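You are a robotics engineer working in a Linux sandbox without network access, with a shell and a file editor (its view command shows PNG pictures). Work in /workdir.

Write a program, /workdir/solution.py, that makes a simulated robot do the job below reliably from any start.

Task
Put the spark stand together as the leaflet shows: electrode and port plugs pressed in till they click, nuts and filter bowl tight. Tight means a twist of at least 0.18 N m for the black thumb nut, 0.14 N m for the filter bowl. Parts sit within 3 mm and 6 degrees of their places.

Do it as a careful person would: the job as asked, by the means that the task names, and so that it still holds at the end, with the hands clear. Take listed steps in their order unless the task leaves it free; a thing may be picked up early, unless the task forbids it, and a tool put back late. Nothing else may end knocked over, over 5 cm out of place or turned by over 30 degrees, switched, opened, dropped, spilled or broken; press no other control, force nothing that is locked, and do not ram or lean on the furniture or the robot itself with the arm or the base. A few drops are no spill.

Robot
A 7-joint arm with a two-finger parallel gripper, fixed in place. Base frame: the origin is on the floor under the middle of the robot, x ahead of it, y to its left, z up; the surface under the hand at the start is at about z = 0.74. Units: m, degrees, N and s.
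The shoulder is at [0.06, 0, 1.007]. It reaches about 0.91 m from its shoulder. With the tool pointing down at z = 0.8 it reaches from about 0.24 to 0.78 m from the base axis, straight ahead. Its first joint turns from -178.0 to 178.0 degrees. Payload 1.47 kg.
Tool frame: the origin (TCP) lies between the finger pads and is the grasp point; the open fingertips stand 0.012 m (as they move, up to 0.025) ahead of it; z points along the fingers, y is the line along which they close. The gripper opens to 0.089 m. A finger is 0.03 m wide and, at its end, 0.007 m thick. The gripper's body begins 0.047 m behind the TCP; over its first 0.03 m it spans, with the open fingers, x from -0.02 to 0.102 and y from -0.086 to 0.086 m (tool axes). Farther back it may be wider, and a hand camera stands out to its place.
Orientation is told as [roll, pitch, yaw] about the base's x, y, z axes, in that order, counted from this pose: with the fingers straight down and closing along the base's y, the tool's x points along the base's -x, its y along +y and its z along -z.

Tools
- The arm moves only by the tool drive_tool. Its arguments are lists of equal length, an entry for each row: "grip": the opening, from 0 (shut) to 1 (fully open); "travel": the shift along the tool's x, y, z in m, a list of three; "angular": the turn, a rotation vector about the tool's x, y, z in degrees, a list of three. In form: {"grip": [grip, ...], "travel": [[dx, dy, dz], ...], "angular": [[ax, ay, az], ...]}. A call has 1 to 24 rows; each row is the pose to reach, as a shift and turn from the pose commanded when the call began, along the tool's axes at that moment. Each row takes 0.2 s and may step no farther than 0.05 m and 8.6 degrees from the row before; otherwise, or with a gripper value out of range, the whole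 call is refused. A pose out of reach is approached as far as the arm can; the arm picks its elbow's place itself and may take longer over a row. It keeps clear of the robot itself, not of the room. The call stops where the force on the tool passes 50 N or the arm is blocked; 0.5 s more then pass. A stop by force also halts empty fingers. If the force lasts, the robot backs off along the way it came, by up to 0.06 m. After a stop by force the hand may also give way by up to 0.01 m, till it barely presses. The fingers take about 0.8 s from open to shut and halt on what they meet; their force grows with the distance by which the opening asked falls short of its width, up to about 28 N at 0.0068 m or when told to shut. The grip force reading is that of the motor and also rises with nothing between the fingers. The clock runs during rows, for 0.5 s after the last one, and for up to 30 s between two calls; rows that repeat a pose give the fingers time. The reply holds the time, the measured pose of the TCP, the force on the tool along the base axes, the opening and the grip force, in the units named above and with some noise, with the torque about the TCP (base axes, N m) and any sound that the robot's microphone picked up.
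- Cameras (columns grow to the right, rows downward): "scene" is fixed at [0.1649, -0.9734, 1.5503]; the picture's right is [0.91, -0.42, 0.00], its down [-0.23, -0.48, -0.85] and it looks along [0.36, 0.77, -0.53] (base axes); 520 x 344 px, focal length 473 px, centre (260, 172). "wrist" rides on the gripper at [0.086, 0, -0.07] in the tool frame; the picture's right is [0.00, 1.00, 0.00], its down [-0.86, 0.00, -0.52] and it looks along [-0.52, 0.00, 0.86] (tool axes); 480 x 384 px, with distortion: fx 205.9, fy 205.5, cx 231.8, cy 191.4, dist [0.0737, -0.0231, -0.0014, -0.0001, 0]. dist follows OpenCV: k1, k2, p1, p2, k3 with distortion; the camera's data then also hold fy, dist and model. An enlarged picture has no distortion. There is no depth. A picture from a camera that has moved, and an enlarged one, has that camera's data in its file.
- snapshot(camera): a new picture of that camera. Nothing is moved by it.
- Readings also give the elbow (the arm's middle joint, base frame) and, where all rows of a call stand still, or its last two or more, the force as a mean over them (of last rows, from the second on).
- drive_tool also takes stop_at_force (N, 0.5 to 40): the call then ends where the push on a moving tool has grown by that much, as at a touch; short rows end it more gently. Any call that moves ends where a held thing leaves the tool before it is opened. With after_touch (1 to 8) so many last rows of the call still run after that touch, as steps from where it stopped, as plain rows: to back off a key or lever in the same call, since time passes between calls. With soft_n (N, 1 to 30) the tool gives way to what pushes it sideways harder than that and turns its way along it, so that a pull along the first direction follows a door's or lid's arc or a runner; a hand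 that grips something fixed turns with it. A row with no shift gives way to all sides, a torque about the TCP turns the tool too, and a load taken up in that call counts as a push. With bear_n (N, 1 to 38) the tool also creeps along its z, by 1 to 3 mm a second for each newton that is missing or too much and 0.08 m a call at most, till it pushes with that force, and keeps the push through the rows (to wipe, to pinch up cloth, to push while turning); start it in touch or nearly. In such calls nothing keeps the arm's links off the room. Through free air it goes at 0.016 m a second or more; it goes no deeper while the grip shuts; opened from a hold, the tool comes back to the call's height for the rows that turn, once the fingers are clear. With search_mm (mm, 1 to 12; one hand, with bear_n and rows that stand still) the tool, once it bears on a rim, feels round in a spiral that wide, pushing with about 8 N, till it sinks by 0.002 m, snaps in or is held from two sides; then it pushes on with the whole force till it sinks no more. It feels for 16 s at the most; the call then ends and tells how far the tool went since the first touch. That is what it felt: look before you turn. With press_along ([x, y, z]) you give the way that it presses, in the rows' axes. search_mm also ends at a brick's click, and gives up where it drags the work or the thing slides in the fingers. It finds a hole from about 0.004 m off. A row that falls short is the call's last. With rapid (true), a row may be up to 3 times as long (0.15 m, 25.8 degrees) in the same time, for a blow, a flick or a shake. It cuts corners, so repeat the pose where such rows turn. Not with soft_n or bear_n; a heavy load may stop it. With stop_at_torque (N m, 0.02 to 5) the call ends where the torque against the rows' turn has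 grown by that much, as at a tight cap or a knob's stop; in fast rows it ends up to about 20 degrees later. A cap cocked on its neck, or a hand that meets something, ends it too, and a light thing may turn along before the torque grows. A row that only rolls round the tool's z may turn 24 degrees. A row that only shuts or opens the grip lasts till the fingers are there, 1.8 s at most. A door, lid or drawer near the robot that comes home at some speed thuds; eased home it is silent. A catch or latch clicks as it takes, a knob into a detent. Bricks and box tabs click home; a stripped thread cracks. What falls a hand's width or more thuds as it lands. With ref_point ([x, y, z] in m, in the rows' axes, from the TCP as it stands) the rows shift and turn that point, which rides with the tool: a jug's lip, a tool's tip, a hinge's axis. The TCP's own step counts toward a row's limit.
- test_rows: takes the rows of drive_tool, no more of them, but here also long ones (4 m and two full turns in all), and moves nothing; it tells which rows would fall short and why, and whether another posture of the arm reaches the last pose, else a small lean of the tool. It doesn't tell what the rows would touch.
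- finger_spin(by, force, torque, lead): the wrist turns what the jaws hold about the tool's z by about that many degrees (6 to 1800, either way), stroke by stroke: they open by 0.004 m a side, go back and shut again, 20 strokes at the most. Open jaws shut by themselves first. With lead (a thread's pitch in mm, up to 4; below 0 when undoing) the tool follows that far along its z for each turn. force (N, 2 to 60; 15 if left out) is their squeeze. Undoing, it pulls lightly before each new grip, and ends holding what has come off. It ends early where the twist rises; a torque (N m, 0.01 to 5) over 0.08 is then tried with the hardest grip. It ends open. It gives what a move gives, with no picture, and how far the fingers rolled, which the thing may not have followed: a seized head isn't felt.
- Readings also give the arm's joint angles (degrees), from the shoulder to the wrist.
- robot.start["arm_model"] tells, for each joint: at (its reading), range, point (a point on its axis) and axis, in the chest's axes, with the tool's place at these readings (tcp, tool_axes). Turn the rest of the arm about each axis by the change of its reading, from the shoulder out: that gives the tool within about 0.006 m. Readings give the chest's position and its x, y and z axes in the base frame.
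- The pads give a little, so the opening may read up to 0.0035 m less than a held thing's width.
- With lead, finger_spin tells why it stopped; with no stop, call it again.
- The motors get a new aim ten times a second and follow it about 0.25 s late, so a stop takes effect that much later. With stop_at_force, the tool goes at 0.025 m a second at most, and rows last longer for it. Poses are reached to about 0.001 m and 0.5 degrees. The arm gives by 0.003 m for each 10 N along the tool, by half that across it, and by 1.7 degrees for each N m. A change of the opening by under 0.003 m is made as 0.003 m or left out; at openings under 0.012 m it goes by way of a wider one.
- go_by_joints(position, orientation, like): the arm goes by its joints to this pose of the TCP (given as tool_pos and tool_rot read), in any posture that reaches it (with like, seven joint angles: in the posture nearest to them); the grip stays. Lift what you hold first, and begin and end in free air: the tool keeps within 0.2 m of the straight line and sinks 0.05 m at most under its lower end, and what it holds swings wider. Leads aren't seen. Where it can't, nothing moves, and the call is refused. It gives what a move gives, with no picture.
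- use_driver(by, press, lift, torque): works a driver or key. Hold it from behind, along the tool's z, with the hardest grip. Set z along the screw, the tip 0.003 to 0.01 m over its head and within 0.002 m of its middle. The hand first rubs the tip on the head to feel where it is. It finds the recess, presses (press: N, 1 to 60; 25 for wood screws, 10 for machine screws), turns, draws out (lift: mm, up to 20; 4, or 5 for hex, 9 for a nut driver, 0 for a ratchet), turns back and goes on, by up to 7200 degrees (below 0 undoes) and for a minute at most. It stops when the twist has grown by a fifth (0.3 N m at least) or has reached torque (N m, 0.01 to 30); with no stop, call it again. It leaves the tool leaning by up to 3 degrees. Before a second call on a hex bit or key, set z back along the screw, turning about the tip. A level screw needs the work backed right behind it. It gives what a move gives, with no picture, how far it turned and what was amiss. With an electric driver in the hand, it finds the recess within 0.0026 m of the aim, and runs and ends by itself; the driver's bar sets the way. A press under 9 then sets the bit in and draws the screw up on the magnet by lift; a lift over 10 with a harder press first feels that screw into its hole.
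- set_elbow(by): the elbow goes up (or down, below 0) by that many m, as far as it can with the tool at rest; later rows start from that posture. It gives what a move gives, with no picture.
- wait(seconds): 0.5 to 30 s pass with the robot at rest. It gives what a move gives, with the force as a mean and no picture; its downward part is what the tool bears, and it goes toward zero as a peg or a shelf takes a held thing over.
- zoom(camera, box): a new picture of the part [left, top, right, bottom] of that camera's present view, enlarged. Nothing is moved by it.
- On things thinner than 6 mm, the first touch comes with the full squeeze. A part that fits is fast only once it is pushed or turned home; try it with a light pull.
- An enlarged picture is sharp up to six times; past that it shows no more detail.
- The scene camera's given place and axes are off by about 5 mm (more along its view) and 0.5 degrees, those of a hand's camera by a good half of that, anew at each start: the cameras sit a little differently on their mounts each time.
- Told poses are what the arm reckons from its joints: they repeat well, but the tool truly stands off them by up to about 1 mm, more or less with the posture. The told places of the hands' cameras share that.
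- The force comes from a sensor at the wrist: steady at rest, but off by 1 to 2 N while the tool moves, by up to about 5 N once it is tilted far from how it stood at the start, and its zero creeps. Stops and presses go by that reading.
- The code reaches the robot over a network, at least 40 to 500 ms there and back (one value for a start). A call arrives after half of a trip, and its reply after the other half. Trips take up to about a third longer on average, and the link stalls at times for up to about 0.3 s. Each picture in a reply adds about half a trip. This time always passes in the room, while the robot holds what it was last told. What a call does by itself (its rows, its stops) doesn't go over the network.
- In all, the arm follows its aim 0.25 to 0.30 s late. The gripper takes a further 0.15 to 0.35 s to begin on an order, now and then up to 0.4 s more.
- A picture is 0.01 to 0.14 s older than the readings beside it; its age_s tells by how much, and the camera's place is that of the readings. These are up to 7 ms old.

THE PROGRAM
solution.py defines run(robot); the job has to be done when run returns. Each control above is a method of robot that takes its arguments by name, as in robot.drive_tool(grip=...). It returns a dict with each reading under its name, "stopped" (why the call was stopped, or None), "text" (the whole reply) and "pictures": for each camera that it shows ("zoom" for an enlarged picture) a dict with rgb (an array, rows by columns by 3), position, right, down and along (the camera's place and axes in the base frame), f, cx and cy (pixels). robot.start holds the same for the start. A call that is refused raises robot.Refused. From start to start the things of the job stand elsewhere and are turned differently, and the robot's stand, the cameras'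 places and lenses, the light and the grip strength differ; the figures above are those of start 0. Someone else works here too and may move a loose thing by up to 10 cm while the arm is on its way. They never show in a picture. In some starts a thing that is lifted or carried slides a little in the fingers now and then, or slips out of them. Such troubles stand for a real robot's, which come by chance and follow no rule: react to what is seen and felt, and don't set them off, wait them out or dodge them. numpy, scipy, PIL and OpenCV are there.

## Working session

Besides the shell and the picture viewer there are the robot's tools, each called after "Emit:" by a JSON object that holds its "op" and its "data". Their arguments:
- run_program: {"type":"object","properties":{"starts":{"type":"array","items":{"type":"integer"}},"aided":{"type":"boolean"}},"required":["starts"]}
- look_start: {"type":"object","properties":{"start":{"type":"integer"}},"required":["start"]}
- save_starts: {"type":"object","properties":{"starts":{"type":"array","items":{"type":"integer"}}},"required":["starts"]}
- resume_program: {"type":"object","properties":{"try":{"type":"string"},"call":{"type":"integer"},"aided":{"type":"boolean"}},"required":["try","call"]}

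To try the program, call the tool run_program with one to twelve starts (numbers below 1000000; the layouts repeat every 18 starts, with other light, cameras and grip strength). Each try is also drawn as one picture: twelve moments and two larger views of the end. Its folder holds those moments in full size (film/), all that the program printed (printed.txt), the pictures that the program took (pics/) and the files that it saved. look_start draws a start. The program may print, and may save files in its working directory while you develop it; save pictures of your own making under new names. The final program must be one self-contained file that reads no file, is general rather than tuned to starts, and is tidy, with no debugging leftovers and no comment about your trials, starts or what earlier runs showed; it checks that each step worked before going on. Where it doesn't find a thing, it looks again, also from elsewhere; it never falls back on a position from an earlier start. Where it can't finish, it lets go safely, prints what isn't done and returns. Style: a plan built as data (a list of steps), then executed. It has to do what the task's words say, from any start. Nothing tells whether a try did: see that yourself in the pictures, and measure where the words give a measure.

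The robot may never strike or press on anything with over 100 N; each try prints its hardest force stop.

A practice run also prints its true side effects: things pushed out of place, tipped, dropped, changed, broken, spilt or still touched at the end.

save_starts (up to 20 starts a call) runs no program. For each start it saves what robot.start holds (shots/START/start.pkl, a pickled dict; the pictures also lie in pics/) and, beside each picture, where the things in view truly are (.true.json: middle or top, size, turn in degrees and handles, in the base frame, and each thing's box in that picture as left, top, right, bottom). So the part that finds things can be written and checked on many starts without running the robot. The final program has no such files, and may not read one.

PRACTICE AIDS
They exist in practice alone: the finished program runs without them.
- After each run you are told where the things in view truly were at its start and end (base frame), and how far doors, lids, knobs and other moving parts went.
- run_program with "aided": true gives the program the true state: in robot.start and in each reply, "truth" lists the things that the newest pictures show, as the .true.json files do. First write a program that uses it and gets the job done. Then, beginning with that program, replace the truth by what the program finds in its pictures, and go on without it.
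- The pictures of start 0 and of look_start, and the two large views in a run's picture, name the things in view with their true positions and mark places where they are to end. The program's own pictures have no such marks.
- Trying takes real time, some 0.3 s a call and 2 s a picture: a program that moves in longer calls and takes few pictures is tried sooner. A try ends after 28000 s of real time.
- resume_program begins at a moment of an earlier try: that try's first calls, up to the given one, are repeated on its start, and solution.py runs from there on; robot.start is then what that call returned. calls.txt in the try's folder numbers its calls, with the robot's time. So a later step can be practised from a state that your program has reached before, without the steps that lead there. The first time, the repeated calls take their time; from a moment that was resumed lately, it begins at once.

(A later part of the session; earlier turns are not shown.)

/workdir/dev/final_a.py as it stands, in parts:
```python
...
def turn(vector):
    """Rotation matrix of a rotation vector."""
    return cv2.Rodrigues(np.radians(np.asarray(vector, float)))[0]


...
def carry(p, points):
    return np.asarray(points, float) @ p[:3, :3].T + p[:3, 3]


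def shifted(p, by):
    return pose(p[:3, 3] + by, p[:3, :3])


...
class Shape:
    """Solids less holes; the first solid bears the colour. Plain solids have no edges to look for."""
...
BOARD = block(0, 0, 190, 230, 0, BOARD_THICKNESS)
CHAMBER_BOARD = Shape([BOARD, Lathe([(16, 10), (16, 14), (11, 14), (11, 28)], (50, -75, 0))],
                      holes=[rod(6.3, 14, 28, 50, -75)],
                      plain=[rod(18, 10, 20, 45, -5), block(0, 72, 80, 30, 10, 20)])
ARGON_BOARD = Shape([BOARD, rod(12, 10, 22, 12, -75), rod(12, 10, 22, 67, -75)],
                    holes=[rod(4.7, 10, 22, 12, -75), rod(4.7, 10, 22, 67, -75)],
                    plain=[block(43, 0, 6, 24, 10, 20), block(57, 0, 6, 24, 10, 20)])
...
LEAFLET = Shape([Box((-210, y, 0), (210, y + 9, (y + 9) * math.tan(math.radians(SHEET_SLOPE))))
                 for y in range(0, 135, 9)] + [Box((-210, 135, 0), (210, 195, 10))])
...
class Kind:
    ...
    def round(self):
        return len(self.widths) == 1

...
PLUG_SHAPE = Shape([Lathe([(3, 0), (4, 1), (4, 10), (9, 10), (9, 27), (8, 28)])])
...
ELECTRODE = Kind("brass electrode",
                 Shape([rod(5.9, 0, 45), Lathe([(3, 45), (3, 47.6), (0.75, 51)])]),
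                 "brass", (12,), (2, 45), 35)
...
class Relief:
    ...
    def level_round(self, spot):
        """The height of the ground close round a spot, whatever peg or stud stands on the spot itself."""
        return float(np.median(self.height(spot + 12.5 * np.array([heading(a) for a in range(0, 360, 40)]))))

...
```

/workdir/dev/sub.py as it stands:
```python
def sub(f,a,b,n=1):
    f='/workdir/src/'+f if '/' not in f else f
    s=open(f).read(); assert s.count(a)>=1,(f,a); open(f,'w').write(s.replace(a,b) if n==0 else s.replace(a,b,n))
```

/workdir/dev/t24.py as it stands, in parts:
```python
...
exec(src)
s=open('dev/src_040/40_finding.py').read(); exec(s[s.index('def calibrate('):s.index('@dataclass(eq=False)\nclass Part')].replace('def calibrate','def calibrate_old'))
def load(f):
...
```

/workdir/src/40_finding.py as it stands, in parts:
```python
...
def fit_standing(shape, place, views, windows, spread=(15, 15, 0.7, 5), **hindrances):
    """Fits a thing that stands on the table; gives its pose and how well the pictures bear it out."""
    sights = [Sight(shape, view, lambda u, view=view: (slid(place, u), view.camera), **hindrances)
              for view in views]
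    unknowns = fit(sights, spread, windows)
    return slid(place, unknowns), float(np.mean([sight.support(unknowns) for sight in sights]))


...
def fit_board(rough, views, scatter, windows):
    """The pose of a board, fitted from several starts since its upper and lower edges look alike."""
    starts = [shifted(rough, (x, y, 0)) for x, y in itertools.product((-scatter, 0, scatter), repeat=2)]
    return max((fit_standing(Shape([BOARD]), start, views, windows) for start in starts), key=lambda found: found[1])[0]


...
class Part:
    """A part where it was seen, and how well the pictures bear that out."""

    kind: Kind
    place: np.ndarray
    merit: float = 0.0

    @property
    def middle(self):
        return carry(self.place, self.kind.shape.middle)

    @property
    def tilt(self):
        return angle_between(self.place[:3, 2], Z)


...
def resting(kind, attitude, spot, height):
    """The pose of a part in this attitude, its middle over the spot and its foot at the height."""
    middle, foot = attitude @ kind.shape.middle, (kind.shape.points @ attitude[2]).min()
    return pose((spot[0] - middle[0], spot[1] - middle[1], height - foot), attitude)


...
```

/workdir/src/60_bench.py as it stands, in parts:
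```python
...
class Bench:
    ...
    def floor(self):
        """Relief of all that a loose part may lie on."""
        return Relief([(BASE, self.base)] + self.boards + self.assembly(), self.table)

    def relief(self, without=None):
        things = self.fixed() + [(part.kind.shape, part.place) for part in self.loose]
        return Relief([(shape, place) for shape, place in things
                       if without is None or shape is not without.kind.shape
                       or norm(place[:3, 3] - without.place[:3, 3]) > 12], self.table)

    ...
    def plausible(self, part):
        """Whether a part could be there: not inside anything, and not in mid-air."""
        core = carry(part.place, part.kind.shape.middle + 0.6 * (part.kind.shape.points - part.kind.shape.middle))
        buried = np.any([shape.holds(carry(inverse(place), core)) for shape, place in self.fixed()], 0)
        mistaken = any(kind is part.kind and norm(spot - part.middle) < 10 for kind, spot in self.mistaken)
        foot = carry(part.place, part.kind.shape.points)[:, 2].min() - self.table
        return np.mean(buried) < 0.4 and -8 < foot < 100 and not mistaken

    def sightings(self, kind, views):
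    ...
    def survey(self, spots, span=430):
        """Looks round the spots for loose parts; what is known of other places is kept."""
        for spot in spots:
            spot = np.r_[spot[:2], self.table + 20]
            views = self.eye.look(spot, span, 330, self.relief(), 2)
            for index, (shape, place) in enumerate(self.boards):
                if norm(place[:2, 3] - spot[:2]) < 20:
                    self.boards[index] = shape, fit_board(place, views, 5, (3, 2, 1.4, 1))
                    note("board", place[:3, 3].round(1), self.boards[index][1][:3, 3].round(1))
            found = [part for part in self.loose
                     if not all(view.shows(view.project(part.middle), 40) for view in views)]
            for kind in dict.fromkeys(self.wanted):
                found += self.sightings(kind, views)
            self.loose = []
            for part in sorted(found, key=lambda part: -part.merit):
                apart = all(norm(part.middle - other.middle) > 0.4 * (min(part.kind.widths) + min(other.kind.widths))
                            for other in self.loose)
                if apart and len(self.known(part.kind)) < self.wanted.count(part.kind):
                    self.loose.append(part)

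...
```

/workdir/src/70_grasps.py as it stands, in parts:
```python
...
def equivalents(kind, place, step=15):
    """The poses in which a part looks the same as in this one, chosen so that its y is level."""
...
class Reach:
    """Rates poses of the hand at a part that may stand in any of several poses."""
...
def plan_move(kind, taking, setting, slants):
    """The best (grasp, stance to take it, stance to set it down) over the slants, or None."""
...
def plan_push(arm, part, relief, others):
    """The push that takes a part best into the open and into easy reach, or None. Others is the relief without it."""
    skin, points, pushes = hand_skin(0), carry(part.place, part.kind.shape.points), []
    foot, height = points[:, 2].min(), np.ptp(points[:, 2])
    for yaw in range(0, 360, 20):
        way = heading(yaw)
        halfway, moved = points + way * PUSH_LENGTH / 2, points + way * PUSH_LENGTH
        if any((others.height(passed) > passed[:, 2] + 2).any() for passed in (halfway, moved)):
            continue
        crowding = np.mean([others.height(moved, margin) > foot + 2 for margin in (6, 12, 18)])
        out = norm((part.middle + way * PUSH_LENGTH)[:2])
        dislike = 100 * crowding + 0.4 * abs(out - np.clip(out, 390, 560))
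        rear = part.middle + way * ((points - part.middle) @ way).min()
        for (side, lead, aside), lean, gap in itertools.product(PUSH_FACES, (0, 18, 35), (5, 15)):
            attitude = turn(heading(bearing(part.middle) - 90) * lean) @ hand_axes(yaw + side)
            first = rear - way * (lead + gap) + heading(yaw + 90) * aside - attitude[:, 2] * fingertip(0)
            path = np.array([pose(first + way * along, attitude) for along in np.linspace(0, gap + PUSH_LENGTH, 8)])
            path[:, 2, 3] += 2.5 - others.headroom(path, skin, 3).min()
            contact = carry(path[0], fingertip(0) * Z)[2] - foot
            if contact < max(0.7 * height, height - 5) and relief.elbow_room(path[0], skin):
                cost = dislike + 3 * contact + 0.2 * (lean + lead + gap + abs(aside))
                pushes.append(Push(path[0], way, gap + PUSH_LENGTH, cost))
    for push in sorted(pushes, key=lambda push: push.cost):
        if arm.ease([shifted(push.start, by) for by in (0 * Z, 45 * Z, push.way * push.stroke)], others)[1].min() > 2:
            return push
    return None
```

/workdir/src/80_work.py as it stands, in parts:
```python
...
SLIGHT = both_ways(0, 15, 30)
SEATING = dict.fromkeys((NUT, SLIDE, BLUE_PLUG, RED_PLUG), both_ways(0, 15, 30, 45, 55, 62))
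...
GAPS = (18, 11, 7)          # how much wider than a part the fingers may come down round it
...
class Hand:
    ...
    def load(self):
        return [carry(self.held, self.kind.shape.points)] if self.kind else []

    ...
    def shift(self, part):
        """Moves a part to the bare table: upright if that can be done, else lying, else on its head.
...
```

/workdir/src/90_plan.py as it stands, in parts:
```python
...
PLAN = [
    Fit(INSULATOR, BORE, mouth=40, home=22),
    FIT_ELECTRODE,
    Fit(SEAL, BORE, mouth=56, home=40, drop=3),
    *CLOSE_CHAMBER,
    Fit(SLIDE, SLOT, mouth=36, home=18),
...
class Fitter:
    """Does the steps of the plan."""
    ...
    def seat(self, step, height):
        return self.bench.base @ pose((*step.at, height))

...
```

```bash
cd /workdir; python3 - <<'E'
exec(open('dev/sub.py').read())
sub('40_finding.py','''    starts = [shifted(rough, (x, y, 0)) for x, y in itertools.product((-scatter, 0, scatter), repeat=2)]
    return max((fit_standing(Shape([BOARD]), start, views, windows) for start in starts), key=lambda found: found[1])[0]
''','''    fits = [fit_standing(Shape([BOARD]), shifted(rough, (x, y, 0)), views, windows)
            for x, y in itertools.product((-scatter, 0, scatter), repeat=2)]
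    place, _ = max(fits, key=lambda found: found[1])
    return shifted(place, Z * (rough[2, 3] - place[2, 3]))
''')
sub('40_finding.py','''    @property
    def tilt(self):''','''    @property
    def foot(self):
        return carry(self.place, self.kind.shape.points)[:, 2].min()

    @property
    def tilt(self):''')
sub('60_bench.py','''        foot = carry(part.place, part.kind.shape.points)[:, 2].min() - self.table
        return np.mean(buried) < 0.4 and -8 < foot < 100 and not mistaken
''','''        return np.mean(buried) < 0.4 and -8 < part.foot - self.table < 100 and not mistaken
''')
sub('60_bench.py','''            return None
        self.loose.append(found)
''','''            return None
        sunk = floor.level_round(found.middle) - found.foot
        if 0 < sunk < 2:
            found.place = shifted(found.place, sunk * Z)
        note("sunk", round(sunk, 1))
        self.loose.append(found)
''')
sub('70_grasps.py','''    foot, height = points[:, 2].min(), np.ptp(points[:, 2])
''','''    foot, height = part.foot, np.ptp(points[:, 2])
''')
E
cat > dev/t28.py <<'E'
import json,glob,pickle,time,sys,numpy as np
src=''.join(open(f).read() for f in sorted(glob.glob('src/*.py')))
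def note(*a): pass
exec(src)
class R: start=pickle.load(open('shots/15/start.pkl','rb'))
base,bp,ba,leaf,plug=pickle.load(open('dev/s69.pkl','rb'))
f=Fitter(R,PLAN); b=f.bench; b.base=base; b.boards=[(ARGON_BOARD if a else CHAMBER_BOARD,p) for p,a in zip(bp,ba)]; b.leaflet=[(LEAFLET,leaf)]
b.overview=None
b.free_spots=lambda near:[np.array([450.,-120,b.table]),np.array([420.,0,b.table])]
class Stop(Exception): pass
def take(*a): raise Stop
f.hand.take=take
def plan(step,part):
    kind=step.kind; b.loose=[part]; rel=b.relief(without=part)
    m=plan_move(kind,Reach(f.arm,equivalents(kind,part.place),rel,GAPS),Reach(f.arm,equivalents(kind,f.seat(step,step.rest+step.drop)),rel,(12,7)),SEATING.get(kind,SLIGHT))
    if m: return 'D'
    try: f.hand.shift(part)
    except Stop: return 's'
    return '-'
seen=set()
for step in PLAN:
    if not isinstance(step,Fit) or step.kind in seen: continue
    kind=step.kind; seen.add(kind)
    atts={'up':np.eye(3),'inv':turn(X*180)}
    if kind.height>10: atts.update({f'ly{a}':turn(Z*a)@turn(Y*90) for a in (0,60,120,180,270)})
    if kind.shape is PLUG_SHAPE: del atts['up']
    if kind is ELECTRODE: del atts['inv']
    out=[]
    for n,att in atts.items():
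        out.append(n+':'+'|'.join(''.join(plan(step,Part(kind,resting(kind,att,spot,b.table+dz))) for dz in (0,1)) for spot in ((480,-380),(640,-420),(330,-100))))
    print(kind.name,*out,flush=True)
E
time python3 dev/t28.py
```

```text
ceramic insulator up:DD|DD|DD inv:DD|DD|DD ly0:ss|ss|ss ly60:ss|ss|ss ly120:ss|ss|ss ly180:ss|ss|ss ly270:ss|ss|ss
brass electrode up:DD|DD|DD ly0:ss|ss|ss ly60:ss|ss|ss ly120:ss|DD|ss ly180:DD|DD|ss ly270:ss|ss|ss
sealing ring up:DD|DD|DD inv:DD|DD|DD
copper chamber ring up:DD|DD|DD inv:DD|DD|DD ly0:DD|DD|DD ly60:DD|DD|DD ly120:DD|DD|DD ly180:DD|DD|DD ly270:DD|DD|DD
sample table plate up:DD|DD|DD inv:DD|DD|DD
black thumb nut up:DD|DD|DD inv:ss|ss|ss ly0:DD|ss|DD ly60:DD|DD|DD ly120:DD|DD|DD ly180:DD|DD|ss ly270:DD|ss|DD
window slide up:DD|DD|DD inv:ss|ss|ss ly0:DD|ss|DD ly60:DD|DD|DD ly120:DD|DD|ss ly180:DD|DD|ss ly270:DD|ss|DD
filter cartridge up:DD|DD|DD inv:DD|DD|DD ly0:DD|DD|DD ly60:DD|DD|DD ly120:DD|DD|DD ly180:DD|DD|DD ly270:DD|DD|DD
filter bowl up:DD|DD|DD inv:ss|ss|ss ly0:ss|ss|DD ly60:DD|DD|DD ly120:DD|DD|DD ly180:DD|DD|ss ly270:ss|ss|DD
blue port plug inv:ss|ss|ss ly0:DD|ss|DD ly60:DD|DD|DD ly120:DD|DD|ss ly180:DD|DD|ss ly270:DD|ss|DD
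red port plug inv:ss|ss|ss ly0:DD|ss|DD ly60:DD|DD|DD ly120:DD|DD|ss ly180:DD|DD|ss ly270:DD|ss|DD
real	3m48.976s
user	3m47.571s
sys	0m0.657s
```

```bash
cd /workdir; python3 - <<'E'
exec(open('dev/sub.py').read())
sub('60_bench.py','''                    self.boards[index] = shape, fit_board(place, views, 5, (3, 2, 1.4, 1))
''','''                    level = shifted(place, Z * (self.table - place[2, 3]))
                    self.boards[index] = shape, fit_board(level, views, 5, (3, 2, 1.4, 1))
''')
E
python3 dev/final.py; sh b.sh x13
```

```text
2281 lines; long: []
unused: ['run']
undefined: []
 local edges {'eye'}
```

Emit:
{"op": "resume_program", "data": {"try": "045_start69", "call": 1, "aided": false}}

```text
start 69: the program ran to its end; ended at 312 s after 118 calls; force stops 0; side effects: none; picture: runs/047_start69/film.png
truly, at the start (base frame, m): spark stand base middle [0.592, 0.068, 0.788], turned -66.0 degrees; ceramic insulator middle [0.495, 0.436, 0.755], turned 87.0 degrees; sealing ring middle [0.644, 0.294, 0.762], turned -85.0 degrees; copper chamber ring middle [0.643, 0.362, 0.762], turned -108.0 degrees; sample table plate middle [0.717, 0.345, 0.764], turned -85.0 degrees; window slide middle [0.64, -0.25, 0.771], turned -90.0 degrees; filter cartridge middle [0.621, -0.081, 0.751], turned -170.0 degrees; brass electrode middle [0.574, 0.284, 0.779], turned -85.0 degrees; black thumb nut middle [0.645, -0.151, 0.757], turned -44.0 degrees; black thumb nut middle [0.718, -0.25, 0.757], turned -90.0 degrees; filter bowl middle [0.538, -0.124, 0.77], turned -117.0 degrees; blue port plug middle [0.683, -0.199, 0.759], turned -170.0 degrees; red port plug middle [0.732, -0.316, 0.749], turned -79.0 degrees; plug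 stand middle [0.565, -0.267, 0.756], turned -90.0 degrees; plug stand middle [0.565, -0.212, 0.756], turned -90.0 degrees; argon line board middle [0.64, -0.2, 0.75], turned -90.0 degrees
truly, at the end (base frame, m): spark stand base middle [0.592, 0.068, 0.788], turned -66.0 degrees; ceramic insulator middle [0.495, 0.436, 0.755], turned 87.0 degrees; sealing ring middle [0.644, 0.294, 0.762], turned -85.0 degrees; copper chamber ring middle [0.643, 0.362, 0.762], turned -108.0 degrees; sample table plate middle [0.717, 0.345, 0.764], turned -85.0 degrees; window slide middle [0.64, -0.25, 0.771], turned -90.0 degrees; filter cartridge middle [0.621, -0.081, 0.751], turned -170.0 degrees; brass electrode middle [0.574, 0.284, 0.779], turned -85.0 degrees; black thumb nut middle [0.645, -0.151, 0.757], turned -44.0 degrees; black thumb nut middle [0.416, -0.089, 0.747], turned -89.0 degrees; filter bowl middle [0.538, -0.124, 0.77], turned -117.0 degrees; blue port plug middle [0.683, -0.199, 0.759], turned -170.0 degrees; red port plug middle [0.591, -0.033, 0.772], turned -62.0 degrees; plug stand middle [0.565, -0.212, 0.756], turned -90.0 degrees; argon line board middle [0.64, -0.2, 0.75], turned -90.0 degrees; plug stand middle [0.565, -0.267, 0.756], turned -90.0 degrees
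True
```

```bash
cd /workdir; grep '^#' runs/047_start69/log.txt | cut -c1-200; grep -A7 '^# coax' runs/047_start69/log.txt | cut -c1-200 | tail -5; python3 dev/final.py; grep -nE 'note\(|keep\(|dev_total|open\(|truth|LOG' solution.py; grep -n '#' solution.py | grep -v -- '-----' | cut -c1-170
```

```text
# slabs [0.2, 0.68]
# calibrated 0.67
# board [ 639.4 -203.   740. ] [ 640.4 -199.5  740.5]
# board [646.7 339.1 740. ] [645.1 339.9 740.5]
# ===== red port plug
# sunk 0.1
# found [ 732.6 -315.7  749.5] 90 0.9
# sunk -0.4
# turn black thumb nut 0 [0, 10, 0]
# recheck [-0.01  0.06  0.  ] 0.83
# held [ 0.5 -0.1  0.1] 0.79 [ 0.2 -0.1  0.4 -0.1] 0.79 
# sunk -0.0
# found [ 732.5 -315.9  749.5] 90 0.89
# coax [ 763.8 -309.6  771. ] [-0.94 -0.34  0.  ] 45.0 119
# sunk -0.3
# found [ 696.1 -324.6  749.7] 90 0.88
# turn red port plug -110 [14, 24, 4]
# recheck [-0.2  -0.23 -0.  ] 0.88
# held [ 1.  -0.1  0.2] 0.82 [ 0.7 -0.1  0.7 -0.3] 0.85 
# sunk 0.2
# found [427.7  30.  749.5] 90 0.92
# move 55 [26, 5, 10]
# recheck [-0.   -0.26 -0.  ] 0.91
# held [ 0.9 -0.1  0.2] 0.88 [ 0.8 -0.1  0.3 -0.4] 0.94 
# base [ 0.6 -0.  -0. ] -0.05 0.77
# miss [-0.16 -0.01]
# left 0.8
# seat [0.4 0.7 2. ] 0.91
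# base [ 0.4 -0.2  0.2] 0.02 0.71
# touch -0.3
# press 12 -1.4 [-3.1   0.51 10.8 ] snap
# seat [0.2 0.4 0.6] 0.93
52 172.1 drive {'n': 3, 'g': 0.0, 'd': [0.0, 0.0, 0.0]} -> [764.1, -308.8, 771.0] [13.0, -12.3, -71.2] F[0.11, 0.29, 0.17] T[-0.04, 0.07, 0.0] o0.0 g22.7 q[-28, 64, 7, 56, -9, 42, -130] 
53 173.6 drive {'n': 3, 'g': 0.0, 'd': [-0.9, -0.4, 0.1]} -> [764.3, -309.8, 770.8] [13.0, -12.3, -71.2] F[0.09, 0.25, 0.14] T[-0.02, -0.02, 0.02] o0.0 g22.9 q[-28, 64, 7, 56, -9, 42, -130] 
54 177.6 drive {'n': 16, 'g': 0.0, 'd': [-1.1, -43.8, -10.1], 'stop_at_force': 6} -> [721.6, -325.5, 771.0] [13.0, -12.3, -71.2] F[0.0, 0.2, 0.3] T[-0.02, 0.0, 0.01] o0.0 g22.9 q[-32, 56, 8, 72, -9, 3
55 178.7 drive {'n': 1, 'g': 0.0, 'd': [0.1, 4.9, 1.1]} -> [726.6, -323.8, 771.0] [13.0, -12.3, -71.2] F[-0.1, 0.3, 0.1] T[-0.03, -0.01, 0.01] o0.0 g22.4 q[-31, 56, 8, 70, -9, 36, -132] 
56 180.1 drive {'n': 3, 'g': 0.0, 'd': [-5.3, 5.6, -23.8]} -> [726.1, -323.6, 795.9] [13.4, -12.1, -71.2] F[-0.05, 0.3, 0.43] T[-0.06, -0.04, 0.0] o0.0 g22.2 q[-32, 54, 8, 71, -9, 38, -132] 
2281 lines; long: []
unused: ['run']
undefined: []
 local edges {'eye'}
15:# Geometry. All lengths are mm, all angles degrees; poses are 4 x 4 matrices.
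205:# What the things look like. Each has its origin under its middle, z up.
245:    widths: tuple           # across its x and y where it is gripped; one value if it is round
246:    waist: tuple            # the heights between which it can be gripped
247:    tip: float              # where the fingertips best end when it is taken from above
323:# Pictures, and fitting known shapes to them.
328:COLOURS = {     # redness, blueness and lightness (logarithms), each as: none, full, full, none
480:    cover: object = None        # relief of what may stand in front of it
481:    blocked: object = None      # mask of pixels that show something nearer
560:# Finding things in pictures.
883:# The arm and the room it moves in.
1210:# Looking round, and keeping track of what is where.
1278:        self.wanted = list(wanted)      # the kinds of the parts that are still to be fitted
1455:# Choosing how to take a part so that it can also be set down.
1462:    held: np.ndarray        # the part's pose in the tool's frame
1574:# How the shut fingers may face a push: their turn, how far their face leads the TCP, and their shift to the side.
1618:# Handling the parts.
1625:# The slants of the fingers to try when a part goes into its seat, is stood up, is laid down or is on its head.
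1631:GAPS = (18, 11, 7)          # how much wider than a part the fingers may come down round it
1816:# Tightening by feel.
1823:    FACET = 45              # a nut has eight faces; where the fingers slip, they end on the next pair
1885:# The plan, and carrying it out.
1910:    at: tuple               # its place on the base
1911:    mouth: float            # where it first meets its seat
1912:    home: float             # where it ends
1913:    drop: float = 0.0       # how far over its seat it is let go, to leave room for the fingertips
1914:    push: tuple = None      # a sideways push on the base that takes up its play before it is let go
1959:# The nuts drag the plate sideways as they bite, the way that the leading one turns, and the ring under it
1960:# would then lever the electrode out. So the first nut leads, and the plate is set on that side beforehand.
```

```bash
cd /workdir; cp solution.py dev/final_b.py; cp -r src dev/src_048; ls runs | grep -E 'start(74|7[6-9]|8[0-7])$'
```

```text
(no output)
```

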